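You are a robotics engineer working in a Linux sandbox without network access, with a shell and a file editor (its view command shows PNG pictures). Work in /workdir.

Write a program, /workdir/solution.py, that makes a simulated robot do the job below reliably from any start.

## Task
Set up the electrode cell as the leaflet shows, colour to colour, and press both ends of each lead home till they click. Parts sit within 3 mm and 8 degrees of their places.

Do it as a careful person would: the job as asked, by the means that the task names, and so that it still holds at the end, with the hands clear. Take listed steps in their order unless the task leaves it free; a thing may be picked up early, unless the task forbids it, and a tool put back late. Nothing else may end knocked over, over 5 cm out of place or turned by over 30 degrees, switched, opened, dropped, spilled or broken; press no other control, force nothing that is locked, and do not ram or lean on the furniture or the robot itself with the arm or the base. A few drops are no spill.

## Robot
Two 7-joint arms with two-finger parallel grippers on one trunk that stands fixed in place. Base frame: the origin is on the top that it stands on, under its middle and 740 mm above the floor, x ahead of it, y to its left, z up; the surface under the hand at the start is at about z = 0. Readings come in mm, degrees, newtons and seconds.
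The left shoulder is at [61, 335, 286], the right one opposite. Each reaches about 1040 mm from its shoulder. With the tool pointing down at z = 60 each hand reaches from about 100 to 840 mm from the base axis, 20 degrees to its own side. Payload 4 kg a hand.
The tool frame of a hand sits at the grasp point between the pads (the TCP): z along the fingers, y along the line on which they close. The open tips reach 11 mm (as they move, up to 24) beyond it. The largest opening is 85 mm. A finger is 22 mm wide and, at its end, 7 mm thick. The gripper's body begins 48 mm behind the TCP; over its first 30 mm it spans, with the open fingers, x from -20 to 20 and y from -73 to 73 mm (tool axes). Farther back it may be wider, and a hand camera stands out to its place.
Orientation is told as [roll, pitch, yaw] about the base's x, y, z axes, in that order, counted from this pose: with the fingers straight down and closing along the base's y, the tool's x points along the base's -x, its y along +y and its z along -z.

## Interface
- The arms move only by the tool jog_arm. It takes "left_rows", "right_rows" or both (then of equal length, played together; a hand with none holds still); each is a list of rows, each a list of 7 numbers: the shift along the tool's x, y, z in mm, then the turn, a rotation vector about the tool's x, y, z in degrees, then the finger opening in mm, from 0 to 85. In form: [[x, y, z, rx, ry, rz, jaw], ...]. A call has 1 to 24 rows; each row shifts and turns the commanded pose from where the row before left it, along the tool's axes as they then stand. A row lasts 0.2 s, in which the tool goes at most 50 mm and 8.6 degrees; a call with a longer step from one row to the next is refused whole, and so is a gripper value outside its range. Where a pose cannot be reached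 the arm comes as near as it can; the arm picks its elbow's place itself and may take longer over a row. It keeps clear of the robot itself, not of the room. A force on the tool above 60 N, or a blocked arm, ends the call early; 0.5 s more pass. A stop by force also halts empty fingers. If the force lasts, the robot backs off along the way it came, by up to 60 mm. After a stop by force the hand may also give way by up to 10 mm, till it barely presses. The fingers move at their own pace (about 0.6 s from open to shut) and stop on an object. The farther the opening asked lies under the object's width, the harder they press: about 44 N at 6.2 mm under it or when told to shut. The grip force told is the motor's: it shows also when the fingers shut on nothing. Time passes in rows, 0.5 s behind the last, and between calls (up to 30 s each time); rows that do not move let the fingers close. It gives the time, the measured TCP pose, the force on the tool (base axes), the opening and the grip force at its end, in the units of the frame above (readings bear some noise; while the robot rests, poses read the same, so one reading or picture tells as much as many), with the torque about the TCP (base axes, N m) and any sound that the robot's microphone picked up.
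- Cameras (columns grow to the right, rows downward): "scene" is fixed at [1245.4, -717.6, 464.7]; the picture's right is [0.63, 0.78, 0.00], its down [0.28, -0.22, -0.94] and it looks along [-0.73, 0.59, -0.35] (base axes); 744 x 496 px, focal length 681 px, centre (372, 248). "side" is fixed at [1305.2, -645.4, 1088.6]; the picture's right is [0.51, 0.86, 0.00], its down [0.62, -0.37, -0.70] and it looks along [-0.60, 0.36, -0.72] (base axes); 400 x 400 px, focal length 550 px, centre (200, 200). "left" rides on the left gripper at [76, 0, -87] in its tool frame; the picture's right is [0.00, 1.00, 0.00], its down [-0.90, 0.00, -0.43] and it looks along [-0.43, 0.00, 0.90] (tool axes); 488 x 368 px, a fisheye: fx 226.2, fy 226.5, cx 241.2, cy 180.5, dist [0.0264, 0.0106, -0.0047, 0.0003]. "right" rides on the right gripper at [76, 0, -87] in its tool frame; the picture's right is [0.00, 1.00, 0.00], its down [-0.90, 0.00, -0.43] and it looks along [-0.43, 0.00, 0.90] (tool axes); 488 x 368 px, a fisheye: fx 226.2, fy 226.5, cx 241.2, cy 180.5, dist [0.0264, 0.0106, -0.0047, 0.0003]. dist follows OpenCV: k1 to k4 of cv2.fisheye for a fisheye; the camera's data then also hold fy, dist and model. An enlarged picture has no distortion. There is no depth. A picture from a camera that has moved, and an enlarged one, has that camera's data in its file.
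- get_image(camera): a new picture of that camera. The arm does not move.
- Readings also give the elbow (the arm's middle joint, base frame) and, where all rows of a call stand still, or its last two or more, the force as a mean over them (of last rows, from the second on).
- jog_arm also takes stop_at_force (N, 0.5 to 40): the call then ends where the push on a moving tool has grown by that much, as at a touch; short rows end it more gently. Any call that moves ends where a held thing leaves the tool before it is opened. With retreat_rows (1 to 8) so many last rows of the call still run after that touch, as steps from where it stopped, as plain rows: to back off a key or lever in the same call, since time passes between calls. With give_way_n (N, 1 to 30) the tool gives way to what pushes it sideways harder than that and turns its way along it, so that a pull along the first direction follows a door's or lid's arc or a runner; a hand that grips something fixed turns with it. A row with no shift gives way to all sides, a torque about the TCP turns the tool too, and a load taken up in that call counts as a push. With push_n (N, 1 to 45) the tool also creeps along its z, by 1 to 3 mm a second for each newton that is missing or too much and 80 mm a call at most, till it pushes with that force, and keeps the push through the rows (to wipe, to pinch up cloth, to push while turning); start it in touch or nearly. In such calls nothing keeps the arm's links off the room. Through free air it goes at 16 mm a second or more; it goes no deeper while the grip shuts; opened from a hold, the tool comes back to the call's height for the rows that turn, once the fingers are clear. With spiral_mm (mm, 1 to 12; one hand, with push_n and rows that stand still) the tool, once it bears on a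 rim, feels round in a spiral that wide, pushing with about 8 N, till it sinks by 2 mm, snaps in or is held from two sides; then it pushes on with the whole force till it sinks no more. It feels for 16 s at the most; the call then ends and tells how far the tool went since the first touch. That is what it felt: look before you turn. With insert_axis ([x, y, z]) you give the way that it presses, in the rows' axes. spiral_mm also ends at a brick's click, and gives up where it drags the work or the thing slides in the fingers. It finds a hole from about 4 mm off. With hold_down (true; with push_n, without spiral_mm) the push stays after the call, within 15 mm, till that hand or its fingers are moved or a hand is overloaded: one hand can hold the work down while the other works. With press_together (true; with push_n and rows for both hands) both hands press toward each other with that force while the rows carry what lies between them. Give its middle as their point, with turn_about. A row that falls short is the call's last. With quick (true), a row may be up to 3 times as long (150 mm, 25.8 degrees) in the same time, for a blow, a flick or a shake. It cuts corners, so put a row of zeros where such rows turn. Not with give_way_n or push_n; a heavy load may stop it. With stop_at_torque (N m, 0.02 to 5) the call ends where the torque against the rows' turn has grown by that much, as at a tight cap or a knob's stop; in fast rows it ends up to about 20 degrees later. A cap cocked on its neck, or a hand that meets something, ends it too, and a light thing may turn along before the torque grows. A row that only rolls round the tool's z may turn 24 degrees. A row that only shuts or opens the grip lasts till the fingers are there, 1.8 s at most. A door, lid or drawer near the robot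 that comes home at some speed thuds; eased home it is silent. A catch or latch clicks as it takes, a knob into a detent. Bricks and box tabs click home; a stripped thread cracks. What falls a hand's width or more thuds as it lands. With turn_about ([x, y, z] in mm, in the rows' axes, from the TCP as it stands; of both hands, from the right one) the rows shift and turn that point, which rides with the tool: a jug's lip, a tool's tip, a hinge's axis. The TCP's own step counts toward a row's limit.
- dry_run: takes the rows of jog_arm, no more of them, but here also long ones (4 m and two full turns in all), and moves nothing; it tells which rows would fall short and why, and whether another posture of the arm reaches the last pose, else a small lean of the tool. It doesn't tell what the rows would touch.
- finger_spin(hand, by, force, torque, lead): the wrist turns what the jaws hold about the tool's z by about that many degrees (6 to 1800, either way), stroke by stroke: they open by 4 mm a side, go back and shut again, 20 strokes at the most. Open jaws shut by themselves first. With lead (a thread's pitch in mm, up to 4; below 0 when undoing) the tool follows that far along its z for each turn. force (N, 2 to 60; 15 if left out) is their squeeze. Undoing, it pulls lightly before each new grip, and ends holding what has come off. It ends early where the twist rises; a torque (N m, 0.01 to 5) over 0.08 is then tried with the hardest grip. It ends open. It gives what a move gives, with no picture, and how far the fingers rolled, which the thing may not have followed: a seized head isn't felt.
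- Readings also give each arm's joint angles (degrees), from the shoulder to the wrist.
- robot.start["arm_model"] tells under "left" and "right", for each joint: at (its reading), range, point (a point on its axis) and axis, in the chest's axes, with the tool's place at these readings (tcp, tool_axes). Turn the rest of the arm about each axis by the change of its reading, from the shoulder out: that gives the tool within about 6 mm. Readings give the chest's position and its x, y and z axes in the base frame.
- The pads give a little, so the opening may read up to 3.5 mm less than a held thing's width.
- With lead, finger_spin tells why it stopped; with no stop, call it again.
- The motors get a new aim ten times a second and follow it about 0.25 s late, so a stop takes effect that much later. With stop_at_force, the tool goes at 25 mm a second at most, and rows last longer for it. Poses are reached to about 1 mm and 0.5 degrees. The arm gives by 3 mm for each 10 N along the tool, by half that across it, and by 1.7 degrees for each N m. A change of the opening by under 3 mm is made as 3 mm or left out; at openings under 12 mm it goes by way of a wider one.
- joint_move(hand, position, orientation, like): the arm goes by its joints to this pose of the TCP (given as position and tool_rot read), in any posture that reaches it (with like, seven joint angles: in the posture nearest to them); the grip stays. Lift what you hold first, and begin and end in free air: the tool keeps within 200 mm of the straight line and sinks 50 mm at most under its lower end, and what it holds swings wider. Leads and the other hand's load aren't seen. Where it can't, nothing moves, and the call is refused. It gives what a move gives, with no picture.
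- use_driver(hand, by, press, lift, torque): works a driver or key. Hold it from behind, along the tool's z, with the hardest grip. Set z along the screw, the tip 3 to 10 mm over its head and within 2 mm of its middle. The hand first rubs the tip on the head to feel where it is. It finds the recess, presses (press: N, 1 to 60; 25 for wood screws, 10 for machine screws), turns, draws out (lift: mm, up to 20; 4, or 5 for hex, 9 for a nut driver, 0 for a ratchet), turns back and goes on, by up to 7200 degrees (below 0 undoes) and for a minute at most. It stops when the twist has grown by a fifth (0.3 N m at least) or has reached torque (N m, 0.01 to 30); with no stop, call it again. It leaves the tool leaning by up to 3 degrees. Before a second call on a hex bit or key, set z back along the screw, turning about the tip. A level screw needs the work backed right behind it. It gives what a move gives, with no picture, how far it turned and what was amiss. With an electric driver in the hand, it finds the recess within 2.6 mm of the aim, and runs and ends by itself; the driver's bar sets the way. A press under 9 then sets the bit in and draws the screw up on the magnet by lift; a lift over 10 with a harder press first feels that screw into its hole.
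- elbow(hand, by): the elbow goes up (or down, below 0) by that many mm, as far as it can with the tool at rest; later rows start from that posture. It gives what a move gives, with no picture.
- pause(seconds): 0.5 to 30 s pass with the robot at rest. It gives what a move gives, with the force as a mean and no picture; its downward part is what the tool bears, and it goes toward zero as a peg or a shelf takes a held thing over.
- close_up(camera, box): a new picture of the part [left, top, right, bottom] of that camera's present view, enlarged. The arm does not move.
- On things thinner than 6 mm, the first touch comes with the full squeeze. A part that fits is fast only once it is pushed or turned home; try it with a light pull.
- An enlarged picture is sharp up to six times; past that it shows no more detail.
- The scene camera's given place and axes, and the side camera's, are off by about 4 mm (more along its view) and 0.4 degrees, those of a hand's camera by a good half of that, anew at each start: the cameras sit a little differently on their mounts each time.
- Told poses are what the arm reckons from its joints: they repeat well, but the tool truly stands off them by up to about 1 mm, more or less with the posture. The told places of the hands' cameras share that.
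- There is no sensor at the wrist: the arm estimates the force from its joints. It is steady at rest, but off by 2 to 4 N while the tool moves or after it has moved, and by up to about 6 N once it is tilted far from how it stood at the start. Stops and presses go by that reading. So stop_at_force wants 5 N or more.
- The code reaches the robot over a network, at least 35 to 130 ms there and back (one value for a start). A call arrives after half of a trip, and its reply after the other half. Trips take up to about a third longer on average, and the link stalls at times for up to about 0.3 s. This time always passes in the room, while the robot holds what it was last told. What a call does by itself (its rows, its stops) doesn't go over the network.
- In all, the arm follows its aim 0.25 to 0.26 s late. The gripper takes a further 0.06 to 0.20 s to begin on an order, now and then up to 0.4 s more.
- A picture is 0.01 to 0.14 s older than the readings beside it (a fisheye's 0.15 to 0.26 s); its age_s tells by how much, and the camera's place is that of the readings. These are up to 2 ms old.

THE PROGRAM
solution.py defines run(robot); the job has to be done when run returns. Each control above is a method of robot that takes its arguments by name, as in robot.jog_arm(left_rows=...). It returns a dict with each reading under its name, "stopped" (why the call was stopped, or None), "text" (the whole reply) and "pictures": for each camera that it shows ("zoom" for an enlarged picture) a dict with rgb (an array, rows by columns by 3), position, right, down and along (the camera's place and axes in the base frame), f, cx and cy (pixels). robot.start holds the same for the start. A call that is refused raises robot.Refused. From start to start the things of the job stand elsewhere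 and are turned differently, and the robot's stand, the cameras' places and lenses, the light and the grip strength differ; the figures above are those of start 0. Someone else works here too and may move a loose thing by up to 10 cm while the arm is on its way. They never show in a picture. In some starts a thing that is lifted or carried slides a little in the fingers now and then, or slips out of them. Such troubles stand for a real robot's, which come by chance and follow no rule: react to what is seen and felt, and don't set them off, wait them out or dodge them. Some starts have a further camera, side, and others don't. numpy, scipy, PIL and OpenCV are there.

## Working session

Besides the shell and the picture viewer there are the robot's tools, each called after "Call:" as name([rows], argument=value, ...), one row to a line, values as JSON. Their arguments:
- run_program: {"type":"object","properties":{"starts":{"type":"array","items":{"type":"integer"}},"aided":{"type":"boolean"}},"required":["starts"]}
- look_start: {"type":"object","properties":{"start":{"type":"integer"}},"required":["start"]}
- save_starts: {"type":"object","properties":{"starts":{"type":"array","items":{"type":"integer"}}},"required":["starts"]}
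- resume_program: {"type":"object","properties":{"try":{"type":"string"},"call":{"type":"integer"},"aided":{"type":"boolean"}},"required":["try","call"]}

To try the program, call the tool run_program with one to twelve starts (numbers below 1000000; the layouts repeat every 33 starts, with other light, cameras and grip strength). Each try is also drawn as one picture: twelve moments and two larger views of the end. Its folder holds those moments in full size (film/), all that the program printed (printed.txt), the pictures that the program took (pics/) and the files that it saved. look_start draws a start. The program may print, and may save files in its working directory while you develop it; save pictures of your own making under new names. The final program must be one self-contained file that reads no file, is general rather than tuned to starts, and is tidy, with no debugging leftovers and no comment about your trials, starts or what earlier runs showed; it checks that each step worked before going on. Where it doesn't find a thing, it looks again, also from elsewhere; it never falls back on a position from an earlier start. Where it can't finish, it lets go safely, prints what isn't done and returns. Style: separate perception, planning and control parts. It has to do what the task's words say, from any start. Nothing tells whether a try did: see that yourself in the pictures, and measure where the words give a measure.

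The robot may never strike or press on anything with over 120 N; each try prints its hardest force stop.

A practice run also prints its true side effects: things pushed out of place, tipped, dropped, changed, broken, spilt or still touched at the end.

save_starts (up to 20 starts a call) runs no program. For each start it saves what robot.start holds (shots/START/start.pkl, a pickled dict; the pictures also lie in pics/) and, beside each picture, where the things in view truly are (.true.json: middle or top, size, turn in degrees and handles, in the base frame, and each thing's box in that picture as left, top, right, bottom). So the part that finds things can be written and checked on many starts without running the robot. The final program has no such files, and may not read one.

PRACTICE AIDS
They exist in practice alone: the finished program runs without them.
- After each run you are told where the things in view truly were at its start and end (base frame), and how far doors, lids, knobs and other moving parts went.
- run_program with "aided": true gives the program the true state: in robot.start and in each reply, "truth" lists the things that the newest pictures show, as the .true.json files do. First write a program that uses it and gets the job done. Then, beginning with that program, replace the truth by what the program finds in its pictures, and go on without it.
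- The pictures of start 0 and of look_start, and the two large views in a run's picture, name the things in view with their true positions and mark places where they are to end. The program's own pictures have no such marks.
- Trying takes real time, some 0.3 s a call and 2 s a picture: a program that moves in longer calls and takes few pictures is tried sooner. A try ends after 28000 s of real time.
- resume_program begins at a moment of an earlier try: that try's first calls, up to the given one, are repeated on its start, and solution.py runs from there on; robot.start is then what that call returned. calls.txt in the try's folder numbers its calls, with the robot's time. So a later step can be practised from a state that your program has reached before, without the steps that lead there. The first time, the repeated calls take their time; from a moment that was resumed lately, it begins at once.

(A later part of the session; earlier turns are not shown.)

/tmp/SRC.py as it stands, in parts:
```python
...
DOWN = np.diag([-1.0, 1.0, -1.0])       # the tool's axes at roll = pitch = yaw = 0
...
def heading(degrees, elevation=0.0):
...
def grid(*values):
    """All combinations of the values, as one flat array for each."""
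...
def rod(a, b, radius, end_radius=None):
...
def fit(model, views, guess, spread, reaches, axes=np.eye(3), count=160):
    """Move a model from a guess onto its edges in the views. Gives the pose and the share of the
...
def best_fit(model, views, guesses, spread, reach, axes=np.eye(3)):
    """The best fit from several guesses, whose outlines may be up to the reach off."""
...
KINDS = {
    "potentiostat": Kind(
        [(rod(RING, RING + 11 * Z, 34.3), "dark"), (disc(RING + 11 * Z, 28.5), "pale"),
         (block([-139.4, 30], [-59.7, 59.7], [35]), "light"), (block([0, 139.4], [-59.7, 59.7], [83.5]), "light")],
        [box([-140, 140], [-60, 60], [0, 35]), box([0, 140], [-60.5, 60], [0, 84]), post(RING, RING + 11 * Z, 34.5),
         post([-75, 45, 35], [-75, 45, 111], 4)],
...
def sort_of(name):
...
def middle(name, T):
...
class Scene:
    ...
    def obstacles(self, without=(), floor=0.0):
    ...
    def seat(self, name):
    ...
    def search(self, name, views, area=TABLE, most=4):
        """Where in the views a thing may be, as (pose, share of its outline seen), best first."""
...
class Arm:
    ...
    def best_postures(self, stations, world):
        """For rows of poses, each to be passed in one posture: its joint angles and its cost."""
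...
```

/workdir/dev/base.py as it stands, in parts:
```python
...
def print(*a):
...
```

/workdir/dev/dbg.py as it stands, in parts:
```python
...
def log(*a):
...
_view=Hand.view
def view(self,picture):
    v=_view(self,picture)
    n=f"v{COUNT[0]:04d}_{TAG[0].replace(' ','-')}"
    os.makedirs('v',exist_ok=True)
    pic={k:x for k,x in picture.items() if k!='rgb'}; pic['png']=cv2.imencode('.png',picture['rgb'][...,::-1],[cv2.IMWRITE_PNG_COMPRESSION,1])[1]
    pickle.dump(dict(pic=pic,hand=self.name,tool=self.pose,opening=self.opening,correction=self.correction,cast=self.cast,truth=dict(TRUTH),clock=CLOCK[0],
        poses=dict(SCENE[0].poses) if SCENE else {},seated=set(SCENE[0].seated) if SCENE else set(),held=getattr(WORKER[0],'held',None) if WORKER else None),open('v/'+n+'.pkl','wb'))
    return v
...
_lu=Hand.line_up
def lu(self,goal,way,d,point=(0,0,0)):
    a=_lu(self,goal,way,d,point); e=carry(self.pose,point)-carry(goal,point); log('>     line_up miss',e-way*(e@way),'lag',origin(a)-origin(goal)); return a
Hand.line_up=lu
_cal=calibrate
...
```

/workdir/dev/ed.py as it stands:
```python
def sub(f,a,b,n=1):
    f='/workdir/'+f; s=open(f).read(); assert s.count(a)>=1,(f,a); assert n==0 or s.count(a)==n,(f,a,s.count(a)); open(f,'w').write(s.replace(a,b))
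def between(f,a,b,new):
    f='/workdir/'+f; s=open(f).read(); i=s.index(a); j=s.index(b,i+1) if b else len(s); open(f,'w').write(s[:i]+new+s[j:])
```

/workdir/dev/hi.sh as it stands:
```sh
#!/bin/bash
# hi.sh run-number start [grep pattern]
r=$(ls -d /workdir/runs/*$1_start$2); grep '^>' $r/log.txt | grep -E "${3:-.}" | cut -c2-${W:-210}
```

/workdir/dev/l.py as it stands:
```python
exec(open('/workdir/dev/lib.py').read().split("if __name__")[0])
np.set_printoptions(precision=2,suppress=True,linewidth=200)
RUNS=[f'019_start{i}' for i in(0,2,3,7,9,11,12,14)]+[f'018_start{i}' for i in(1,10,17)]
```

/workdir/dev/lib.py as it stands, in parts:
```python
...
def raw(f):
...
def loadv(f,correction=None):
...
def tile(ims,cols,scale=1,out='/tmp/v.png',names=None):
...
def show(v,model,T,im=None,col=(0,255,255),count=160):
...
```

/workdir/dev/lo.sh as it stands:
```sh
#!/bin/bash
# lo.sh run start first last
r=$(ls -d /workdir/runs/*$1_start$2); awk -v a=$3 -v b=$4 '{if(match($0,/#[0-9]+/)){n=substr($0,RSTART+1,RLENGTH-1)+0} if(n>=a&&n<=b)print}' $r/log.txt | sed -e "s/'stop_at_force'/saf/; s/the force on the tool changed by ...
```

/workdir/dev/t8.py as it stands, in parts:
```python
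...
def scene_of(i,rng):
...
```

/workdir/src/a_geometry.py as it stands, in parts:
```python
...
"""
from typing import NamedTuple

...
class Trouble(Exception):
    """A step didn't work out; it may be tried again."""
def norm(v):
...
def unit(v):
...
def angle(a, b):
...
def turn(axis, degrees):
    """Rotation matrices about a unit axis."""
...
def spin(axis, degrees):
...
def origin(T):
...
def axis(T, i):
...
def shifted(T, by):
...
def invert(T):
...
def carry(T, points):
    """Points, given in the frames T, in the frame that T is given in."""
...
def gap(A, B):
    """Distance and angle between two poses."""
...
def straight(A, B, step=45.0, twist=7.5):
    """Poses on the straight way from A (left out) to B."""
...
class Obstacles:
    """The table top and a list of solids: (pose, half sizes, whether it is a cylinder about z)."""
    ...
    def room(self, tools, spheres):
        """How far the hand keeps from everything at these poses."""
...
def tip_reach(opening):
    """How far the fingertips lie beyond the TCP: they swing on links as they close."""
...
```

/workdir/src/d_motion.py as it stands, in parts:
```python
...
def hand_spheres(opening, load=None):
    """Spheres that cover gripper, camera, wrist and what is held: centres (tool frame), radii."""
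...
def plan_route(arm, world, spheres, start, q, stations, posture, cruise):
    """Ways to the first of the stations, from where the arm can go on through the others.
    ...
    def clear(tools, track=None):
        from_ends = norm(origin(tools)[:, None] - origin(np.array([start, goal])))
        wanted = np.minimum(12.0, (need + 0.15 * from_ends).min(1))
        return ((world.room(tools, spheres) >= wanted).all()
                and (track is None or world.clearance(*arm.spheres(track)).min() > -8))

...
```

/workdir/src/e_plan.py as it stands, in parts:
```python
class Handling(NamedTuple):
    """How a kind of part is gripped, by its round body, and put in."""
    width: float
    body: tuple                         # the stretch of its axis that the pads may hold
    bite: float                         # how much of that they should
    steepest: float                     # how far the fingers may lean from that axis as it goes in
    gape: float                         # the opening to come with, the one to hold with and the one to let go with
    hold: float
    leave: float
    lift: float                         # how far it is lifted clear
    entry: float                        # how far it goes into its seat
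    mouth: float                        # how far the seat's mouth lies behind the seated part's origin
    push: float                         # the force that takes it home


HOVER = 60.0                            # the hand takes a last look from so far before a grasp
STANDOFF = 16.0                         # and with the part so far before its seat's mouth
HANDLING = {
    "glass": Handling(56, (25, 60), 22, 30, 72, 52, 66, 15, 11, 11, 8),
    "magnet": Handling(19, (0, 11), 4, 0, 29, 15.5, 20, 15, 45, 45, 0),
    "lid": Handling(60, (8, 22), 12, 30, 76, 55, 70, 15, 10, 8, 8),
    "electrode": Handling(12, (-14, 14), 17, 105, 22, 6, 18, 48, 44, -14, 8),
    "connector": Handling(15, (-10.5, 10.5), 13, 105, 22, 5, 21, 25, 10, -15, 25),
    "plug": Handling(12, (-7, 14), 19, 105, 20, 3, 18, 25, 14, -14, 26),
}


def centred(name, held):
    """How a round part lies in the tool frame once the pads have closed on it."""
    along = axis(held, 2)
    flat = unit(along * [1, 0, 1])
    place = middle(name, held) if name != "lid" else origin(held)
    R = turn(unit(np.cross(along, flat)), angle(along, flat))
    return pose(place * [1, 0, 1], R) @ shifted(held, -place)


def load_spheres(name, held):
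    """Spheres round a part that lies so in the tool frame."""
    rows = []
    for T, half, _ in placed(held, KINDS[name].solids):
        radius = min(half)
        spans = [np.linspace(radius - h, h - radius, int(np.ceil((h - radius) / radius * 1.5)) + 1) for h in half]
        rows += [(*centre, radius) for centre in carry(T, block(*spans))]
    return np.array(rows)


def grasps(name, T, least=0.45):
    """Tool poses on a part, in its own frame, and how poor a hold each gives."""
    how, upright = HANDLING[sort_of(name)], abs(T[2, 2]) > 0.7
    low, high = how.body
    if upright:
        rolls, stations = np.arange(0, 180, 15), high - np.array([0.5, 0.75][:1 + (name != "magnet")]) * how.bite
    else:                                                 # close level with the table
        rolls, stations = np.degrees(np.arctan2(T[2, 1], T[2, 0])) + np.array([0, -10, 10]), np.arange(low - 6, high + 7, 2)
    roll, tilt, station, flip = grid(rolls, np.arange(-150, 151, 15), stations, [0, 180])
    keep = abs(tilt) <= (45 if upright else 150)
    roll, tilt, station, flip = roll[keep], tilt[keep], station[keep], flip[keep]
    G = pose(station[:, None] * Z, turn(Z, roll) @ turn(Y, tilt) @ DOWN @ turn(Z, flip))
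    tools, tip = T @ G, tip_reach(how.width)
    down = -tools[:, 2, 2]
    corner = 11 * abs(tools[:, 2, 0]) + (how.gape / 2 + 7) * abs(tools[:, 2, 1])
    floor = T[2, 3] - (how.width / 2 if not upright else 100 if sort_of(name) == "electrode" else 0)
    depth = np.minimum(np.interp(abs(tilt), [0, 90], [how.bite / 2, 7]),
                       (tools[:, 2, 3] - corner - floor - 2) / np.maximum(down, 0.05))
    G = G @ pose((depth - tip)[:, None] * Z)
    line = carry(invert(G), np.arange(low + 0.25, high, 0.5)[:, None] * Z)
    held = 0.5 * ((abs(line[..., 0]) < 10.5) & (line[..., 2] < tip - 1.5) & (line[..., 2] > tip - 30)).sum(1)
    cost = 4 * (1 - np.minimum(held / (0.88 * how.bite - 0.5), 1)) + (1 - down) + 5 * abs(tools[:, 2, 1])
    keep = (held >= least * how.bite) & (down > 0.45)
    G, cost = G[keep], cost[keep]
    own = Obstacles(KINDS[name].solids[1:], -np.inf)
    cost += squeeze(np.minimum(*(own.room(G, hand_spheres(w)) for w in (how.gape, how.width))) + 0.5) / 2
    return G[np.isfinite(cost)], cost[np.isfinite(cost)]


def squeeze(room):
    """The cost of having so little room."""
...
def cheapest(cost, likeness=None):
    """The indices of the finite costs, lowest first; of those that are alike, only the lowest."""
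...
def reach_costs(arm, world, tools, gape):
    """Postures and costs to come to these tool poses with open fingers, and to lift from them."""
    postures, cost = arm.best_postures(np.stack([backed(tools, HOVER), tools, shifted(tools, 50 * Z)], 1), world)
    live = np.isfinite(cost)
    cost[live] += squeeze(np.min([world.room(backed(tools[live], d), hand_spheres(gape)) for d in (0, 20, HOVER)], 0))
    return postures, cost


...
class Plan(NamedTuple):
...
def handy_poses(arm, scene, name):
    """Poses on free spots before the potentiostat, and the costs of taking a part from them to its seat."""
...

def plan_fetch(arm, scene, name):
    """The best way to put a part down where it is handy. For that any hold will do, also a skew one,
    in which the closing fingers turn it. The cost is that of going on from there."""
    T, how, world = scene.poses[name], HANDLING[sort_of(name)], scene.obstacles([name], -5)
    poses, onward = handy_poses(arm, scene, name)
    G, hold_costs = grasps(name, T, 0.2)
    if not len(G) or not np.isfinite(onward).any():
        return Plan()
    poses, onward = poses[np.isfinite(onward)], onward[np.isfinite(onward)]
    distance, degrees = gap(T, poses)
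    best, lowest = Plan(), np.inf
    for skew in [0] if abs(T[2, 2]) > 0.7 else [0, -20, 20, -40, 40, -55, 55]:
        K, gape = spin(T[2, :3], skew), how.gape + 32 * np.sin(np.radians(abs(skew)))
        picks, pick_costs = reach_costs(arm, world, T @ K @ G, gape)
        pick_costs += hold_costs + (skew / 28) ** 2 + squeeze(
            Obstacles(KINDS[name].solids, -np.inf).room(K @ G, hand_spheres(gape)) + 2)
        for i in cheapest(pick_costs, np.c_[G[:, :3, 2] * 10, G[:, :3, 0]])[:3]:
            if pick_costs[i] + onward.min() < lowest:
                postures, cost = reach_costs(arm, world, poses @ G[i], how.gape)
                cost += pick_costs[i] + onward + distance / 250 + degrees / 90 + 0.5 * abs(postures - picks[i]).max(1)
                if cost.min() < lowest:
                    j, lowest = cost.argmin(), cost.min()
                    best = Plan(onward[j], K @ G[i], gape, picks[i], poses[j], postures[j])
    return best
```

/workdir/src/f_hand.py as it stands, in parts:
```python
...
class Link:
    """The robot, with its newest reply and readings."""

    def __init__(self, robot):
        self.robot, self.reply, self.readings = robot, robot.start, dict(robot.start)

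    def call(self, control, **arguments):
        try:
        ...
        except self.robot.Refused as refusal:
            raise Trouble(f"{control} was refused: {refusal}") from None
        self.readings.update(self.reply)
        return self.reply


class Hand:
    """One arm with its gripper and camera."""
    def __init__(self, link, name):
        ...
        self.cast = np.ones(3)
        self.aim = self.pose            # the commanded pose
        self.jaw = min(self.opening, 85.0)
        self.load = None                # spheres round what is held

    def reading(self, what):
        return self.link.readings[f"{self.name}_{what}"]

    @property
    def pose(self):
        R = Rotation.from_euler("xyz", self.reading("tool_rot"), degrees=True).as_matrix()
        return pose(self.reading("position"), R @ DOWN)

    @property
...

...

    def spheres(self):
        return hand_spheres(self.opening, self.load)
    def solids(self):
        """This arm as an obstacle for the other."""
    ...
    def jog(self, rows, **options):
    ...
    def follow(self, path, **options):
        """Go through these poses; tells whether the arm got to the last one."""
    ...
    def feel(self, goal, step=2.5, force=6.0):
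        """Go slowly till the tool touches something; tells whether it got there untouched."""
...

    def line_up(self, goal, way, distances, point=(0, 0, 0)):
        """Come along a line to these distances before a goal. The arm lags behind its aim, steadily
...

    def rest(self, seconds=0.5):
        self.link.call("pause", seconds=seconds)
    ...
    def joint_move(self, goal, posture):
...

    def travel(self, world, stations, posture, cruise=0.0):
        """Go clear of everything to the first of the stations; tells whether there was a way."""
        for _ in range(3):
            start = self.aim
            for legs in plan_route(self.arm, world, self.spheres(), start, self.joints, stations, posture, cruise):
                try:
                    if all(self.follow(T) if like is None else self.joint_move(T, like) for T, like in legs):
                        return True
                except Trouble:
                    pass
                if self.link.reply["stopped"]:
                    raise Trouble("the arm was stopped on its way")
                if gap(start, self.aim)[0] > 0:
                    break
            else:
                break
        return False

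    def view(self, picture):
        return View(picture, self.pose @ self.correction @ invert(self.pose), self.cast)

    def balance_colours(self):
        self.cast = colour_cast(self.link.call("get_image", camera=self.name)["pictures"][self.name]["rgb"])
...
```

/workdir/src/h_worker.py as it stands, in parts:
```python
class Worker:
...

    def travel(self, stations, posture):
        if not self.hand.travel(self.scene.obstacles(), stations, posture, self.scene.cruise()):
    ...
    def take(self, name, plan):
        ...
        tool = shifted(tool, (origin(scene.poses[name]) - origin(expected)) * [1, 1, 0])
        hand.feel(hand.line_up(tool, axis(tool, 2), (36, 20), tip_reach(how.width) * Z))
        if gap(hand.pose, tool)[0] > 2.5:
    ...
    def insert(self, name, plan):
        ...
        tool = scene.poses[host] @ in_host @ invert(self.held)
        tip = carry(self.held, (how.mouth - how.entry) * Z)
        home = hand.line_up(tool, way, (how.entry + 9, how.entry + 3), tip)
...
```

```bash
cd /workdir; W=330 dev/lo.sh 023 11 276 290;  W=330 dev/lo.sh 023 11 410 419; grep -ho "stopped in row.*" runs/023_start*/calls.txt runs/023_start*/log.txt | sed 's/[0-9.]\+/N/g' | sort | uniq -c | sort -rn | cut -c1-400| head -20; head -5 runs/023_start11/calls.txt | cut -c1-300
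```

```text
  #276 t388.5 l2 [364.3, 47.4, 63.4] [0, 12, 126] F [-0.6, 1.7, -0.4] o 15.0  
> #276 take blue connector  
  #277 t394.0 l24 [605.5, 87.7, 199.8] [-16, -71, 59] F [-0.3, 1.1, -1.0] o 14.3  
  #278 t394.9 l2 [617.5, 89.3, 170.2] [-2, -75, 46] F [-0.2, 1.1, -0.5] o 14.3  
>      share 0.50
>  #280 in_hand blue connector = [-10.4   0.2  19.4]z[-0.97, -0.0, -0.26]y94.0 0.50 
>      share 0.60
>  #282 refine blue electrode = True [633.6 103.  123.5]z[-0.0, 0.01, 1.0]y-169.9 d[-0.3 -0.2 -0. ] true#282 [632, 103, 106] y-170 t0 
  #283 t398.1 l2 [616.8, 88.7, 162.0] [-2, -75, 46] F [1.4, 1.2, 1.1] o 14.3 {saf: 6.0} 
  #284 t399.1 l2 [618.3, 88.5, 155.5] [-2, -75, 46] F [1.4, 0.9, 2.2] o 14.3 {saf: 6.0} 
>     line_up miss [ 0.3  0.3 -0. ] lag [ 0.9 -0.8  0.3]
  #285 t401.4 l9 [618.7, 89.0, 147.0] [-3, -75, 46] F [1.1, 1.0, 1.5] o 14.3 {saf: 6.0} ["STOP 9 (left hand): the force on the tool changed by as much as was asked; the commanded pose now lies on the row's line, as far along as th"]
  #286 t418.5 l2 [620.4, 88.6, 144.3] [-2, -75, 47] F [0.2, 2.2, 6.0] o 14.3 {'push_n': 25, 'spiral_mm': 4, 'insert_axis': [0.97, 0.0, 0.25]} ['the left tool went since the first touch: [1.2, -0.2, -2.5]']
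> #286 insert blue connector  
  #287 t419.2 l1 [620.1, 88.6, 144.0] [-2, -75, 47] F [0.2, 1.9, 5.9] o 14.3  
  #288 t420.6 l1 [619.9, 88.7, 143.9] [-2, -75, 46] F [0.6, 1.4, -0.2] o 20.7  
  #289 t421.7 l3 [605.2, 74.3, 146.0] [-2, -75, 46] F [2.5, 1.5, -1.1] o 20.7  
  #290 t422.5 l1 [584.4, 54.1, 153.3] [-3, -75, 46] F [2.6, 1.9, -0.8] o 20.7  
> #290 let_go blue connector  [635.6 103.7 149.4]z[-0.01, -0.0, 1.0]y120.1  true#290 [627, 105, 149] y152 t4 
>#290 install blue connector  [635.6 103.7 149.4]z[-0.01, -0.0, 1.0]y120.1  true#290 [627, 105, 149] y152 t4 
>#290 install green connector ...
>  #411 refine potentiostat = True [570.7 117.5  -0.1]z[0.0, -0.0, 1.0]y179.9 d[-0.3 -0.5  0. ] true#411 [570, 118, 56] y180 t0 
  #412 t618.1 l2 [466.9, 226.4, 68.9] [19, 14, 94] F [-1.2, -1.6, 0.3] o 11.9 {saf: 6.0} 
  #413 t619.0 l2 [465.5, 218.4, 68.7] [19, 14, 94] F [-1.9, -0.6, 0.5] o 11.9 {saf: 6.0} 
>     line_up miss [-0.4  0.   0.2] lag [-0.4 -1.3 -0.6]
  #414 t621.0 l11 [465.6, 211.5, 68.2] [19, 14, 95] F [-0.5, 1.5, -0.1] o 11.9 {saf: 6.0} ["STOP 7 (left hand): the force on the tool changed by as much as was asked; the commanded pose now lies on the row's line, as far along as th"]
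  #415 t629.3 l2 [456.5, 141.6, 70.4] [21, 5, 100] F [0.1, 18.9, 0.7] o 10.9 {'push_n': 26, 'spiral_mm': 4, 'insert_axis': [0.97, 0.0, 0.25]} ['the left tool went since the first touch: [-9.2, -69.5, 2.4]', 'heard: snap']
> #415 insert blue plug  
  #416 t630.1 l1 [456.4, 141.6, 70.4] [21, 5, 100] F [0.1, 18.9, 0.7] o 10.9  
  #417 t631.4 l1 [456.1, 141.8, 70.5] [21, 5, 100] F [0.7, 1.2, -1.0] o 17.7  
  #418 t632.6 l3 [460.1, 139.9, 85.1] [22, 6, 100] F [-5.7, 7.2, -6.2] o 17.3  
  #419 t633.5 l1 [473.0, 138.7, 116.7] [21, 7, 100] F [-1.8, -0.2, -0.6] o 17.7  
> #419 let_go blue plug  [449.2 134.2  48.9]z[-0.08, 0.99, 0.14]y166.0  true#419 [446, 135, 48] y5 t91 
>#419 install blue plug  [449.2 134.2  48.9]z[-0.08, 0.99, 0.14]y166.0  true#419 [446, 135, 48] y5 t91 
>#419 install green plug ...
     17 stopped in row N (right hand): the force on the tool changed by as much as was asked; the commanded pose now lies on the row's line, as far along as t"]
      7 stopped in row N (left hand): the force on the tool changed by as much as was asked; the commanded pose now lies on the row's line, as far along as th"]
      5 stopped in row N (right hand): it sank and bears again, or is held from two sides; the commanded pose is now the measured one']
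      3 stopped in row N (right hand): the held thing left the tool; the commanded pose is now the measured one']
      2 stopped in row N (left hand): it sank and bears again, or is held from two sides; the commanded pose is now the measured one']
      1 stopped in row N (right hand): the force on the tool changed by as much as was asked; the commanded pose now lies on the row's line, as far along as "]
      1 stopped in row N (left hand): the force on the tool changed by as much as was asked; the commanded pose now lies on the row's line, as far along as t"]
1 1.0 s jog_arm
2 1.7 s jog_arm
3 3.7 s jog_arm
4 4.9 s jog_arm
5 5.0 s get_image
```

```bash
cd /workdir; cat > /tmp/e.py <<'EOF'
exec(open('/workdir/dev/ed.py').read())
# ---- hand ----
sub('src/f_hand.py','''    """The robot, with its newest reply and readings."""

    def __init__(self, robot):
        self.robot, self.reply, self.readings = robot, robot.start, dict(robot.start)
''','''    """The robot, with its newest reply and readings, and a count of the clicks that it heard."""

    def __init__(self, robot):
        self.robot, self.reply, self.readings, self.clicks = robot, robot.start, dict(robot.start), 0
''')
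sub('src/f_hand.py','''        self.readings.update(self.reply)
''','''        self.readings.update(self.reply)
        self.clicks += bool(re.search(r"heard:.*(snap|click)", self.reply["text"]))
''')
sub('src/a_geometry.py','from typing import','import re\nfrom typing import')
sub('src/f_hand.py','''    def spheres(self):''','''    @property
    def force(self):
        return np.array(self.reading("force"))

    def spheres(self):''')
sub('src/f_hand.py','''                self.aim = self.pose
                return False
            self.aim = poses[-1]''','''                self.aim = self.pose
                if "on the row's line" in reply["text"]:
                    line = np.concatenate([straight(a, b, 0.2) for a, b in zip(poses, poses[1:])])
                    self.aim = line[norm(origin(line) - origin(self.pose)).argmin()]
                return False
            self.aim = poses[-1]''')
between('src/f_hand.py','    def line_up','    def rest','''    def line_up(self, goal, way, distances):
        """Come along a line to these distances before a goal. The arm lags behind its aim, steadily
        while it keeps its way: gives the aim that takes the tool to the goal."""
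        aim = goal
        for distance in distances:
            if not self.feel(shifted(aim, -distance * way), 5):
                raise Trouble("something is in the hand's way")
            aim = self.aim @ invert(self.pose) @ goal
        return aim

    def seek(self, way):
        """Feel round, pressing lightly, for the hole whose rim the load bears on."""
        self.jog(np.zeros((2, 6)), push_n=8, spiral_mm=4, insert_axis=(way @ self.pose[:3, :3]).tolist())
        self.aim = self.pose

    def press(self, way, idle, limit, reach):
        """Push step by step till it clicks, or the force has grown from the idle one by the limit, or
        the tool has gone this far. Tells whether it clicked."""
        start, clicks = self.pose, self.link.clicks
        for _ in range(int(reach + limit / 3)):
            if self.link.clicks > clicks or (idle - self.force) @ way > limit or origin(self.pose - start) @ way > reach:
                break
            self.go(shifted(self.aim, way))
        self.rest()
        return self.link.clicks > clicks

''')
between('src/f_hand.py','    def travel','    def view','''    def travel(self, world, stations, posture, cruise=0.0):
        """Go clear of everything to the first of the stations; tells whether there was a way."""
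        if max(gap(self.aim, self.pose)) > 2.5:
            self.aim = self.pose
        for _ in range(3):
            start = self.aim
            for legs in plan_route(self.arm, world, self.spheres(), start, self.joints, stations, posture, cruise):
                try:
                    if all(self.follow(T) if like is None else self.joint_move(T, like) for T, like in legs):
                        return True
                except Trouble:
                    pass
                if self.link.reply["stopped"]:
                    raise Trouble("the arm was stopped on its way")
                if gap(start, self.aim)[0] > 0:
                    break
            else:
                if world.room(start, self.spheres()) > 12 or not self.feel(shifted(start, 60 * Z), 5, 10):
                    break
        return False

''')
sub('src/d_motion.py','''        from_ends = norm(origin(tools)[:, None] - origin(np.array([start, goal])))
        wanted = np.minimum(12.0, (need + 0.15 * from_ends).min(1))
''','''        off = origin(tools)[:, None] - origin(np.array([start, goal]))
        wanted = need + 0.15 * norm(off[..., :2]) + np.minimum(0.15 * abs(off[..., 2]), np.maximum(2 - need, 0))
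        wanted = np.minimum(12.0, wanted.min(1))
''')
# ---- plan ----
sub('src/e_plan.py','''    push: float                         # the force that takes it home
''','''    catch: float                        # how far before its seat it meets a catch
''')
between('src/e_plan.py','HANDLING = {','def load_spheres','''HANDLING = {
    "glass": Handling(56, (25, 60), 22, 30, 72, 52, 66, 15, 11, 11, 0),
    "magnet": Handling(19, (0, 11), 4, 0, 29, 15.5, 20, 15, 45, 45, 0),
    "lid": Handling(60, (8, 22), 12, 30, 76, 55, 70, 15, 10, 8, 0),
    "electrode": Handling(12, (-14, 14), 17, 105, 22, 6, 18, 48, 44, -14, 0),
    "connector": Handling(15, (-10.5, 10.5), 13, 105, 22, 5, 21, 25, 10, -15, 5),
    "plug": Handling(12, (-7, 14), 19, 105, 20, 3, 18, 25, 14, -14, 4),
}


def centred(name, held):
    """How a round part lies in the tool frame once the pads have closed on its sides or its ends."""
    along = axis(held, 2)
    flat = unit(along * (Y if abs(along[1]) > 0.75 else X + Z))
    place = middle(name, held) if name != "lid" else origin(held)
    R = turn(unit(np.cross(along, flat)), angle(along, flat))
    return pose(place * [1, 0, 1], R) @ shifted(held, -place)


''')
sub('src/e_plan.py','''    line = carry(invert(G), np.arange(low + 0.25, high, 0.5)[:, None] * Z)
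    held = 0.5 * ((abs(line[..., 0]) < 10.5) & (line[..., 2] < tip - 1.5) & (line[..., 2] > tip - 30)).sum(1)
''','''    held = 0.5 * covered(G, np.arange(low + 0.25, high, 0.5), tip).sum(1)
''')
sub('src/e_plan.py','''def grasps(name''','''def covered(G, stations, tip):
    """Which of these places on a part's axis the pads cover."""
    line = carry(invert(G), stations[:, None] * Z)
    return (abs(line[..., 0]) < 10.5) & (line[..., 2] < tip - 1.5) & (line[..., 2] > tip - 30)


def grasps(name''')
sub('src/e_plan.py','''hand_spheres(gape)) for d in (0, 20, HOVER)], 0))''','''hand_spheres(gape)) for d in (0, 20, HOVER)], 0) - 2)''')
between('src/e_plan.py','def plan_fetch',None,'''def plan_fetch(arm, scene, name):
    """The best way to put a part down where it is handy. For that any hold will do, also one by its
    ends or a skew one, in which the closing fingers turn it. The cost is that of going on from there."""
    T, how, world = scene.poses[name], HANDLING[sort_of(name)], scene.obstacles([name], -5)
    poses, onward = handy_poses(arm, scene, name)
    G, hold_costs = grasps(name, T, 0.2)
    if not len(G) or not np.isfinite(onward).any():
        return Plan()
    poses, onward = poses[np.isfinite(onward)], onward[np.isfinite(onward)]
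    distance, degrees = gap(T, poses)
    stations = np.arange(-30.0, 30)
    pads = covered(G, stations, tip_reach(how.width))
    off_middle = abs(pads @ stations) / pads.sum(1)
    holds = [(0, 0)] if abs(T[2, 2]) > 0.7 else [(0, skew) for skew in (0, -15, 15, -30, 30, -45, 45)]
    holds += [(90, skew) for skew in (0, -15, 15, -30, 30) if len(holds) > 1 and sort_of(name) == "connector"]
    best, lowest = Plan(), np.inf
    for across, skew in holds:
        K, gape = spin(T[2, :3], across + skew), how.gape + across / 12 + 32 * np.sin(np.radians(abs(skew)))
        picks, pick_costs = reach_costs(arm, world, T @ K @ G, gape)
        pick_costs += hold_costs + (skew / 22) ** 2 + across / 90 + (off_middle / 2) ** 2 * bool(across or skew)
        pick_costs += squeeze(np.minimum(Obstacles(KINDS[name].solids, -np.inf).room(K @ G, hand_spheres(gape)) + 2,
                                         Obstacles(KINDS[name].solids[1:], -np.inf).room(K @ G, hand_spheres(gape - 7)) + 2))
        grips = spin(T[2, :3], across) @ G
        for i in cheapest(pick_costs, np.c_[G[:, :3, 2] * 10, G[:, :3, 0]])[:3]:
            if pick_costs[i] + onward.min() < lowest:
                postures, cost = reach_costs(arm, world, poses @ grips[i], gape)
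                cost += pick_costs[i] + onward + distance / 250 + degrees / 90 + 0.5 * abs(postures - picks[i]).max(1)
                if cost.min() < lowest:
                    j, lowest = cost.argmin(), cost.min()
                    best = Plan(onward[j], K @ G[i], gape, picks[i], poses[j], postures[j])
    return best
''')
sub('src/h_worker.py',"(36, 20), tip_reach(how.width) * Z))","(36, 20)))")
between('src/h_worker.py','        tip = carry(self.held',None,'''        home = hand.line_up(tool, way, (how.entry + 9, how.entry + 3))
        idle, clicks = hand.force, hand.link.clicks
        if name == "magnet":
            hand.feel(home)
            return
        hand.feel(shifted(home, 4 * way), 2)
        if origin(tool - hand.pose) @ way > how.catch + 2:
            hand.seek(way)
        if origin(tool - hand.pose) @ way > how.catch + 2.5:
            raise Trouble(f"the {name} doesn't go in")
        if how.catch and hand.link.clicks == clicks:
            hand.press(way, idle, 32, 12)
''')
sub('dev/dbg.py','''def lu(self,goal,way,d,point=(0,0,0)):
    a=_lu(self,goal,way,d,point); e=carry(self.pose,point)-carry(goal,point); log('>     line_up miss',e-way*(e@way),'lag',origin(a)-origin(goal)); return a
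Hand.line_up=lu''','''def lu(self,goal,way,d):
    a=_lu(self,goal,way,d); e=origin(self.pose-goal); log('>     line_up miss',e-way*(e@way),f'{gap(self.pose,goal)[1]:.1f}deg lag',origin(a-goal)); GOAL[0]=goal; return a
Hand.line_up=lu
GOAL=[None]; CURVE=[]
_pr=Hand.press
def pr(self,way,idle,*a):
    g=self.go; cur=[]
    def note(): F=self.force-idle; cur.append(f"{origin(GOAL[0]-self.pose)@way:.1f}:{-F@way:.0f}/{norm(F-way*(F@way)):.0f}"+('!' if 'heard' in self.link.reply['text'] else ''))
    def go(*a,**k): r=g(*a,**k); note(); return r
    note(); self.go=go
    try: r=_pr(self,way,idle,*a)
    finally: del self.go
    log('>     press',r,' '.join(cur)); return r
Hand.press=pr
_sk2=Hand.seek
def sk2(self,way):
    a=self.pose; _sk2(self,way); log(f'>     seek from {origin(GOAL[0]-a)@way:.1f} to {origin(GOAL[0]-self.pose)@way:.1f}',origin(self.pose-a))
Hand.seek=sk2''')
EOF
python3 /tmp/e.py; cat dev/t8.py; cat dev/lib.py
```

```text
exec(open('/workdir/dev/l.py').read())
import json
def things(i):
    d={}
    for f in glob.glob(f'/workdir/shots/{i}/**/*.true.json',recursive=True):
        j=json.load(open(f)); j=j if isinstance(j,list) else j.get('things',j)
        for t in j: d[t['name']]=t
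    return d
def tp(t): return pose([*t['centre'][:2],0],turn(Z,t['yaw']))
def scene_of(i,rng):
    st=pickle.load(open(f'/workdir/shots/{i}/start.pkl','rb')); tr=things(i); side=np.sign(st['pictures']['scene']['position'][1])
    arm=Arm(st['arm_model']['right' if side<0 else 'left'],pose(st['chest position'],np.array(st['chest axes']).T))
    S=Scene(side)
    for n,m in{'potentiostat':'potentiostat','leaflet':'leaflet','holder':'electrode holder','glass':'glass cell','magnet':'stirring magnet','lid':'cell lid'}.items():
        if m in tr: S.poses[n]=tp(tr[m])@pose([0,-12*(n=='lid'),0])
    if 'leaflet' not in S.poses: S.poses['leaflet']=pose([600,-side*190,0],turn(Z,90+90*side))
    for c,x in RACK.items():
        if 'holder' in S.poses: S.poses[c+' electrode']=S.poses['holder']@pose([x,0,68])
    for c in LEADS:
        for e,r in(('connector',7.5),('plug',6)):
            if f'{c} {e}' in tr:
                t=tr[f'{c} {e}']; f=rng.choice([-1,1])
                S.poses[f'{c} {e}']=tp(t)@pose([-3.5*(e=='connector'),0,r],turn(X,90*f))
    return S,arm
if __name__=='__main__':
  rng=np.random.default_rng(0)
  for i in range(20):
    S,arm=scene_of(i,rng); print(f'{i:2d}',origin(S.poses['potentiostat'])[:2].astype(int),end=' '); t=time.time()
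    for n,(host,_) in SEATS.items():
        how=HANDLING[sort_of(n)]
        if n in S.poses:
            p=plan_install(arm,S,n)
            if p.cost>7:
                f=plan_fetch(arm,S,n); print(f'<{p.cost:.0f}>{f.cost:.1f}',end=' ')
                if f.cost<p.cost-2: S.poses[n]=f.goal; p=plan_install(arm,S,n)
        else: p=0
        if 'ele' not in n or p and p.cost>5: print(n.split()[0][0]*(' ' in n)+sort_of(n)[:2],'?' if p==0 else f'NO{origin(S.poses[n])[:2].astype(int)}' if p.cost==np.inf else f"{p.cost:.1f}/{np.degrees(np.arctan2(p.grasp[2,0],-p.grasp[2,2])):.0f}",end=' ')
        S.poses[n]=p.goal if p and p.cost<np.inf and n!='magnet' else S.seat(n)
    print(f'{time.time()-t:.0f}s')
import pickle,glob,sys,time,os
def src(*names):
    return ''.join(open(f).read() for f in sorted(glob.glob('/workdir/src/*.py')) if not names or os.path.basename(f)[0] in names)
open('/tmp/SRC.py','w').write(src()); exec(compile(src(),'/tmp/SRC.py','exec'))
from PIL import Image
CAST={}; CORR={}
def raw(f):
    d=pickle.load(open(f,'rb')); p=d['pic']; p['rgb']=np.ascontiguousarray(cv2.imdecode(p['png'],1)[...,::-1]); return d
def loadv(f,correction=None):
    d=raw(f); p=d['pic']; run=f.split('/')[-3]
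    if 'cast' not in d:
        if run not in CAST: CAST[run]=colour_cast(raw(sorted(glob.glob(os.path.dirname(f)+'/*_tile.pkl'))[1])['pic']['rgb'])
        d['cast']=CAST[run]
    v=View(p,d['tool']@(CORR.get(run,d['correction']) if correction is None else correction)@invert(d['tool']),d['cast']); v.rgb=p['rgb']; v.tool=d['tool']; v.opening=d['opening']
    v.truth=d['truth']; v.hand=d['hand']; v.name=os.path.basename(f)[:-4]; v.file=f; v.clock=d['clock']
    return v
def views(run,tag='',correction=None): return [loadv(f,correction) for f in sorted(glob.glob(f'/workdir/runs/{run}/v/v*_{tag}*.pkl'))]
def tile(ims,cols,scale=1,out='/tmp/v.png',names=None):
    ims=[(np.clip(i,0,1)*255).astype(np.uint8) if i.dtype!=np.uint8 else i for i in ims]
    ims=[np.dstack([i]*3) if i.ndim==2 else i for i in ims]
    ims=[cv2.resize(i,None,fx=scale,fy=scale,interpolation=cv2.INTER_AREA if scale<1 else cv2.INTER_CUBIC) if scale!=1 else i.copy() for i in ims]
    H=max(i.shape[0] for i in ims);W=max(i.shape[1] for i in ims); rows=(len(ims)+cols-1)//cols
    s=np.zeros((H*rows,W*cols,3),np.uint8)
    for k,i in enumerate(ims):
        if names: cv2.putText(i,str(names[k]),(2,12),0,.42,(255,255,0))
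        s[k//cols*H:k//cols*H+i.shape[0],k%cols*W:k%cols*W+i.shape[1]]=i
    Image.fromarray(s).save(out)
def dots(im,v,P,col=(0,255,255),r=1):
    for u in v.project(np.asarray(P,float).reshape(-1,3)):
        if np.all(np.abs(u)<5000): cv2.circle(im,tuple((u*16).astype(int).tolist()),r*12,col,-1,cv2.LINE_AA,4)
    return im
def show(v,model,T,im=None,col=(0,255,255),count=160):
    im=v.rgb.copy() if im is None else im
    return dots(im,v,carry(T,outline(model,carry(invert(T),v.eye),count)[0]),col)
if __name__=='__main__':
    V=[v for t in sys.argv[4:] or [''] for v in views(sys.argv[1],t)]
    tile([v.rgb for v in V],int(sys.argv[2]),float(sys.argv[3]),names=[v.name for v in V])
```

```bash
cd /workdir; cat > dev/t11.py <<'EOF'
exec(open('/workdir/dev/l.py').read())
ims=[];names=[]
for r in sorted(glob.glob('/workdir/runs/02[1-3]_*')):
    for f in sorted(glob.glob(r+'/v/v*_install-magnet.pkl')):
        v=loadv(f); d=raw(f); G=d['poses']['glass']
        G2,s=fit(KINDS['glass'].model,[v],G,(2,2,0.3,.1,.1,.01),(4,3,2.2,1.6,1.2,1))
        x,y=grid([-10,0,10],[-10,0,10])
        for look in('light','pale'):
            model=[(rod(0*Z,11*Z,9.5),look)]
            M,s2=best_fit(model,[v],G2@pose(np.c_[x,y,0*x+4]),(5,5,.1,.01,.01,.01),7)
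            print(r[-11:],look,f'{s:.2f} {s2:.2f}',origin(G2-G),origin(M-G2),[ (k,t['centre']) for k,t in d['truth'].items() if 'magnet' in k or 'glass' in k])
        im=show(v,KINDS['glass'].model,G2); show(v,model,M,im,(255,0,255),40); ims.append(im); names.append(r[-11:])
tile(ims,4,0.7,names=names)
EOF
python3 dev/t11.py
```

```text
/023_start0 light 0.51 0.58 [ 0.1  -0.33  0.05] [-0.09 -0.14  4.  ] [('glass cell', [455.0, -118.0, 65.0]), ('stirring magnet', [455.0, -118.0, 45.0])]
/023_start0 pale 0.51 0.93 [ 0.1  -0.33  0.05] [-0.1  -0.13  4.  ] [('glass cell', [455.0, -118.0, 65.0]), ('stirring magnet', [455.0, -118.0, 45.0])]
023_start11 light 0.35 0.74 [0.31 0.16 0.02] [ 2.49 -1.27  4.  ] [('glass cell', [646.0, 118.0, 65.0]), ('stirring magnet', [648.0, 117.0, 45.0])]
023_start11 pale 0.35 0.97 [0.31 0.16 0.02] [ 2.5  -1.27  4.  ] [('glass cell', [646.0, 118.0, 65.0]), ('stirring magnet', [648.0, 117.0, 45.0])]
023_start12 light 0.35 0.75 [-0.06 -0.36  0.03] [-0.63 -4.89  3.99] [('glass cell', [455.0, -118.0, 65.0]), ('stirring magnet', [455.0, -123.0, 45.0])]
023_start12 pale 0.35 0.97 [-0.06 -0.36  0.03] [-0.63 -4.89  4.  ] [('glass cell', [455.0, -118.0, 65.0]), ('stirring magnet', [455.0, -123.0, 45.0])]
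```

View /tmp/v.png

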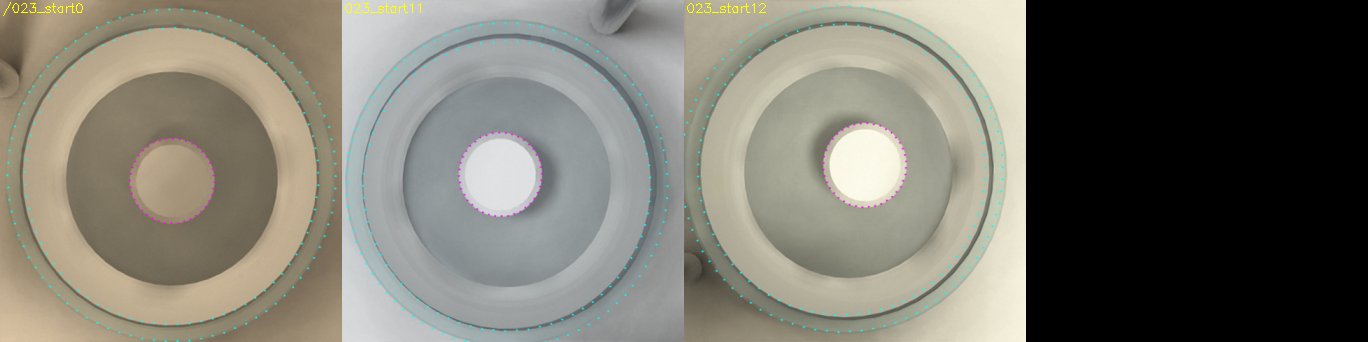

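```bash
cd /workdir; for s in 11 12; do n=$(dev/hi.sh 023 $s 'insert magnet' | grep -o '#[0-9]*' | head -1 | tr -d '#'); W=170 dev/lo.sh 023 $s $((n-9)) $((n+5)); done
```

```text
  #108 t139.1 l8 [374.3, 181.3, 30.7] [0, 0, 135] F [-1.3, -0.7, 0.2] o 29.6 {saf: 6.0} 
  #109 t140.2 l1 [374.3, 181.3, 30.8] [0, 0, 135] F [-1.4, -0.7, 0.4] o 18.7  
  #110 t141.2 l2 [374.2, 181.8, 41.0] [0, 0, 135] F [0.1, -0.6, -1.6] o 18.7  
  #111 t141.9 l1 [373.9, 181.4, 55.5] [0, 0, 135] F [-1.5, -0.1, 0.2] o 18.7  
> #111 take magnet  
  #112 t144.8 l11 [648.2, 117.6, 143.1] [0, 1, 125] F [-0.7, -1.7, -0.5] o 18.4  
>      share 0.41
>  #114 in_hand magnet = [-1.   0.  31.8]z[0.0, 0.0, -1.0]y-45.1 0.41 
  #115 t146.9 l2 [647.8, 117.6, 134.9] [0, 0, 125] F [-1.4, -0.4, 0.7] o 18.4 {saf: 6.0} 
  #116 t147.9 l2 [646.8, 116.7, 130.2] [0, 0, 125] F [0.0, -0.4, 0.8] o 18.4 {saf: 6.0} 
>     line_up miss [-0.  -0.2  0. ] lag [-0.9 -0.4  0.8]
  #117 t152.4 l20 [647.6, 116.1, 82.3] [0, 0, 125] F [0.5, 0.3, 0.8] o 18.4 {saf: 6.0} 
> #117 insert magnet  
  #118 t153.2 l1 [649.0, 115.9, 82.4] [0, 1, 125] F [-0.5, -0.2, -0.1] o 18.4  
  #119 t154.4 l1 [648.8, 115.9, 82.2] [0, 1, 125] F [-0.5, -0.1, -0.2] o 18.0  
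  #120 t155.7 l1 [648.9, 115.9, 82.2] [0, 1, 125] F [-0.3, -0.2, -0.3] o 11.6  
  #121 t156.9 l3 [649.3, 115.7, 102.4] [0, 1, 125] F [-1.6, 0.0, -1.4] o 11.6  
  #122 t157.6 l1 [648.0, 116.4, 132.0] [0, 1, 125] F [0.1, -1.0, -0.9] o 11.6  
> #122 let_go magnet  [647.3 116.7  50.5]z[-0.01, 0.0, 1.0]y-10.0  true#122 [648, 117, 45] y-134 t0 
  #94 t139.3 r9 [673.8, -262.7, 30.8] [0, 0, 120] F [0.8, -1.5, 3.1] o 29.1 {saf: 6.0} 
  #95 t140.7 r1 [673.8, -262.8, 30.8] [0, 0, 120] F [0.6, -1.6, 3.1] o 18.8  
  #96 t141.7 r2 [674.7, -262.6, 41.5] [0, 0, 120] F [-1.9, 0.4, 1.6] o 18.8  
  #97 t142.4 r1 [673.5, -262.5, 55.8] [0, 0, 120] F [0.1, -0.4, 1.7] o 18.8  
> #97 take magnet  
  #98 t145.2 r11 [455.3, -118.4, 142.6] [0, 0, 130] F [-1.1, -1.0, 1.2] o 18.8  
>      share 0.35
>  #100 in_hand magnet = [-0.1 -0.3 31.9]z[0.0, -0.0, -1.0]y-60.0 0.35 
  #101 t147.3 r2 [455.0, -118.9, 135.3] [0, 0, 130] F [1.5, -0.5, 2.0] o 18.8 {saf: 6.0} 
  #102 t148.3 r2 [455.0, -119.0, 129.0] [0, 0, 130] F [-0.1, -1.2, 2.0] o 18.8 {saf: 6.0} 
>     line_up miss [ 0.  -0.6 -0. ] lag [-0.1  1.   0.2]
  #103 t152.9 r20 [455.4, -118.8, 81.7] [0, 0, 130] F [0.0, 0.9, 2.0] o 18.8 {saf: 6.0} 
> #103 insert magnet  
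  #104 t153.6 r1 [456.2, -119.5, 81.8] [0, 0, 130] F [0.8, 0.5, 2.3] o 18.8  
  #105 t154.9 r1 [455.5, -120.4, 81.4] [0, 0, 130] F [1.0, 0.4, 1.0] o 18.8  
  #106 t155.9 r1 [455.5, -120.2, 82.2] [0, 0, 130] F [0.0, 0.3, 2.1] o 11.5  ['STOP 1 (right hand): the held thing left the tool; the commanded pose is now the measured o
  #107 t157.1 r3 [455.1, -120.3, 102.3] [0, 0, 130] F [0.3, -1.3, 2.5] o 11.5  
  #108 t157.9 r1 [455.8, -120.2, 132.1] [0, 0, 130] F [-1.3, -1.6, 1.9] o 11.5  
> #108 let_go magnet  [ 455.6 -118.7   49.8]z[0.0, 0.0, 1.0]y10.3  true#108 [455, -123, 45] y167 t0 
```

```bash
cd /workdir; cat > /tmp/e.py <<'EOF'
exec(open('/workdir/dev/ed.py').read())
s=open('/workdir/src/e_plan.py').read()
s+='''

def plan_nudge(arm, scene):
    """How to drag the magnet toward the middle of the glass with one fingertip on its top, while the other
    finger stays outside the wall. Gives the tool poses at both ends of the stroke, and the posture."""
    glass, magnet = (origin(scene.poses[name]) for name in ("glass", "magnet"))
    bearing, flip, edge, share = grid(np.arange(0, 360, 15), [0, 180], np.arange(1, 6), [1, 0.6, 0.3])
    out, spheres = heading(bearing), hand_spheres(STRADDLE)
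    starts = pose(magnet + out * (edge + 7 + STRADDLE / 2)[:, None] + (11 + tip_reach(STRADDLE)) * Z,
                  turn(Z, bearing + 90 + flip) @ DOWN)
    strokes = np.stack([starts, shifted(starts, share[:, None] * (glass - magnet) * [1, 1, 0])], 1)
    points = carry(strokes, spheres[0]) - glass
    wall = np.hypot(abs(norm(points[..., :2]) - 26.5), np.maximum(points[..., 2] - 58.5, 0)) - 1.5 - spheres[1]
    world = scene.obstacles(["glass", "magnet"])
    postures, cost = arm.best_postures(strokes, world)
    cost += squeeze(wall.min((1, 2))) + squeeze(world.room(strokes, spheres).min(1)) + 4 * (1 - share) + edge / 4
    if cost.min() == np.inf:
        raise Trouble("no finger gets at the magnet")
    return strokes[cost.argmin()], postures[cost.argmin()]
'''
open('/workdir/src/e_plan.py','w').write(s)
sub('src/e_plan.py','HANDLING = {','STRADDLE = 34.0                         # the opening with one finger inside the glass and one outside\nHANDLING = {')
EOF
python3 /tmp/e.py; cat > dev/t12.py <<'EOF'
__name__='x'; exec(open('/workdir/dev/t8.py').read())
for i in(0,11):
  S,arm=scene_of(i,np.random.default_rng(0)); S.poses['glass']=S.seat('glass')
  for r in(2,4,8,14):
    o=[]
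    for b in range(0,360,45):
        S.poses['magnet']=shifted(S.seat('magnet'),r*heading(b))
        try:
            st,q=plan_nudge(arm,S); sp=hand_spheres(STRADDLE); p=carry(st,sp[0])-origin(S.poses['glass'])
            wall=np.hypot(abs(norm(p[...,:2])-26.5),np.maximum(p[...,2]-58.5,0))-1.5-sp[1]
            o.append(f"{gap(*st)[0]:.1f}/e{norm(origin(st[0]-S.poses['magnet'])[:2])-24:.0f}/w{wall.min():.1f}/{S.obstacles(['glass','magnet']).room(st,sp).min():.0f}")
        except Trouble: o.append('NO')
    print(i,r,*o)
EOF
python3 dev/t12.py
```

```text
0 2 2.0/e5/w1.4/4 2.0/e5/w1.4/4 2.0/e4/w0.7/4 2.0/e5/w1.4/4 2.0/e5/w1.4/4 2.0/e5/w1.4/4 2.0/e5/w1.4/4 2.0/e5/w1.4/4
0 4 4.0/e4/w0.7/4 4.0/e4/w0.7/4 NO 4.0/e4/w0.7/4 4.0/e4/w0.7/4 4.0/e4/w0.7/4 4.0/e4/w0.7/4 4.0/e4/w0.7/4
0 8 4.8/e1/w0.3/4 4.8/e1/w0.3/4 NO 4.8/e1/w0.3/4 4.8/e1/w0.3/4 4.8/e1/w0.3/4 4.8/e1/w0.3/4 4.8/e1/w0.3/4
0 14 NO NO NO NO NO NO NO NO
11 2 2.0/e5/w1.4/4 2.0/e5/w1.4/4 2.0/e5/w1.4/4 2.0/e5/w1.4/4 2.0/e5/w1.4/4 2.0/e5/w1.4/4 2.0/e4/w0.7/4 2.0/e5/w1.4/4
11 4 4.0/e4/w0.7/4 4.0/e4/w0.7/4 4.0/e4/w0.7/4 4.0/e4/w0.7/4 4.0/e4/w0.7/4 4.0/e4/w0.7/4 NO 4.0/e4/w0.7/4
11 8 4.8/e1/w0.3/4 4.8/e1/w0.3/4 4.8/e1/w0.3/4 4.8/e1/w0.3/4 4.8/e1/w0.3/4 4.8/e1/w0.3/4 NO 4.8/e1/w0.3/4
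11 14 NO NO NO NO NO NO NO NO
```

```bash
cd /workdir; cat > /tmp/e.py <<'EOF'
exec(open('/workdir/dev/ed.py').read())
between('src/e_plan.py','    bearing, flip, edge, share','    if cost.min() == np.inf:\n        raise Trouble("no finger','''    bearing, flip, face, share = grid(np.arange(0, 360, 15), [0, 180], np.arange(11, 16), [1, 0.7, 0.5, 0.25])
    spheres, half = hand_spheres(STRADDLE), share[:, None] * (glass - magnet) * [0.5, 0.5, 0]
    midway = pose(glass + heading(bearing) * (face + STRADDLE / 2)[:, None] + (15 + tip_reach(STRADDLE)) * Z,
                  turn(Z, bearing + 90 + flip) @ DOWN)
    strokes = np.stack([shifted(midway, -half), shifted(midway, half)], 1)
    beside = abs(carry(invert(strokes[:, 0]), magnet))
    off_top = np.hypot(np.maximum(beside[:, 0] - 10, 0), np.maximum(abs(beside[:, 1] - STRADDLE / 2 - 3.5) - 3.5, 0))
    points = carry(strokes, spheres[0]) - glass
    wall = np.hypot(norm(points[..., :2]) - 26.5, np.maximum(points[..., 2] - 58.5, 0)) - 1.5 - spheres[1]
    world = scene.obstacles(["glass", "magnet"])
    postures, cost = arm.best_postures(strokes, world)
    cost += squeeze(wall.min((1, 2))) + squeeze(world.room(strokes, spheres).min(1)) + squeeze(6.5 - off_top) + 4 * (1 - share)
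''')
EOF
python3 /tmp/e.py; sed -i "s|/e{norm(origin(st\[0\]-S.poses\['magnet'\])\[:2\])-24:.0f}|/e{abs(carry(invert(st[0]),origin(S.poses['magnet']))[1])-24:.0f}|" dev/t12.py; python3 dev/t12.py
```

```text
0 2 2.0/e5/w1.4/4 2.0/e5/w1.4/4 2.0/e4/w0.6/4 2.0/e5/w1.4/4 2.0/e5/w1.4/4 2.0/e5/w1.4/4 2.0/e5/w1.4/4 2.0/e5/w1.4/4
0 4 4.0/e4/w0.7/4 4.0/e4/w0.7/4 2.8/e4/w0.7/4 4.0/e4/w0.7/4 4.0/e4/w0.7/4 4.0/e4/w0.7/4 4.0/e4/w0.7/4 4.0/e4/w0.7/4
0 8 4.0/e0/w0.7/4 4.0/e0/w0.7/4 2.0/e-0/w1.0/4 4.0/e0/w0.7/4 4.0/e0/w0.7/4 4.0/e0/w0.7/4 4.0/e0/w0.7/4 4.0/e0/w0.7/4
0 14 3.5/e-6/w0.8/4 3.5/e-6/w0.8/4 3.5/e-5/w0.4/4 3.5/e-6/w0.8/4 3.5/e-6/w0.8/4 3.5/e-6/w0.8/4 3.5/e-6/w0.8/4 3.5/e-6/w0.8/4
11 2 2.0/e5/w1.4/4 2.0/e5/w1.4/4 2.0/e5/w1.4/4 2.0/e5/w1.4/4 2.0/e5/w1.4/4 2.0/e5/w1.4/4 2.0/e4/w0.6/4 2.0/e5/w1.4/4
11 4 4.0/e4/w0.7/4 4.0/e4/w0.7/4 4.0/e4/w0.7/4 4.0/e4/w0.7/4 4.0/e4/w0.7/4 4.0/e4/w0.7/4 2.8/e4/w0.7/4 4.0/e4/w0.7/4
11 8 4.0/e0/w0.7/4 4.0/e-0/w0.7/4 4.0/e0/w0.7/4 4.0/e0/w0.7/4 4.0/e0/w0.7/4 4.0/e-0/w0.7/4 2.0/e-0/w1.0/4 4.0/e-0/w0.7/4
11 14 3.5/e-6/w0.8/4 3.5/e-6/w0.8/4 3.5/e-6/w0.8/4 3.5/e-6/w0.8/4 3.5/e-6/w0.8/4 3.5/e-6/w0.8/4 3.5/e-5/w0.4/4 3.5/e-6/w0.8/4
```

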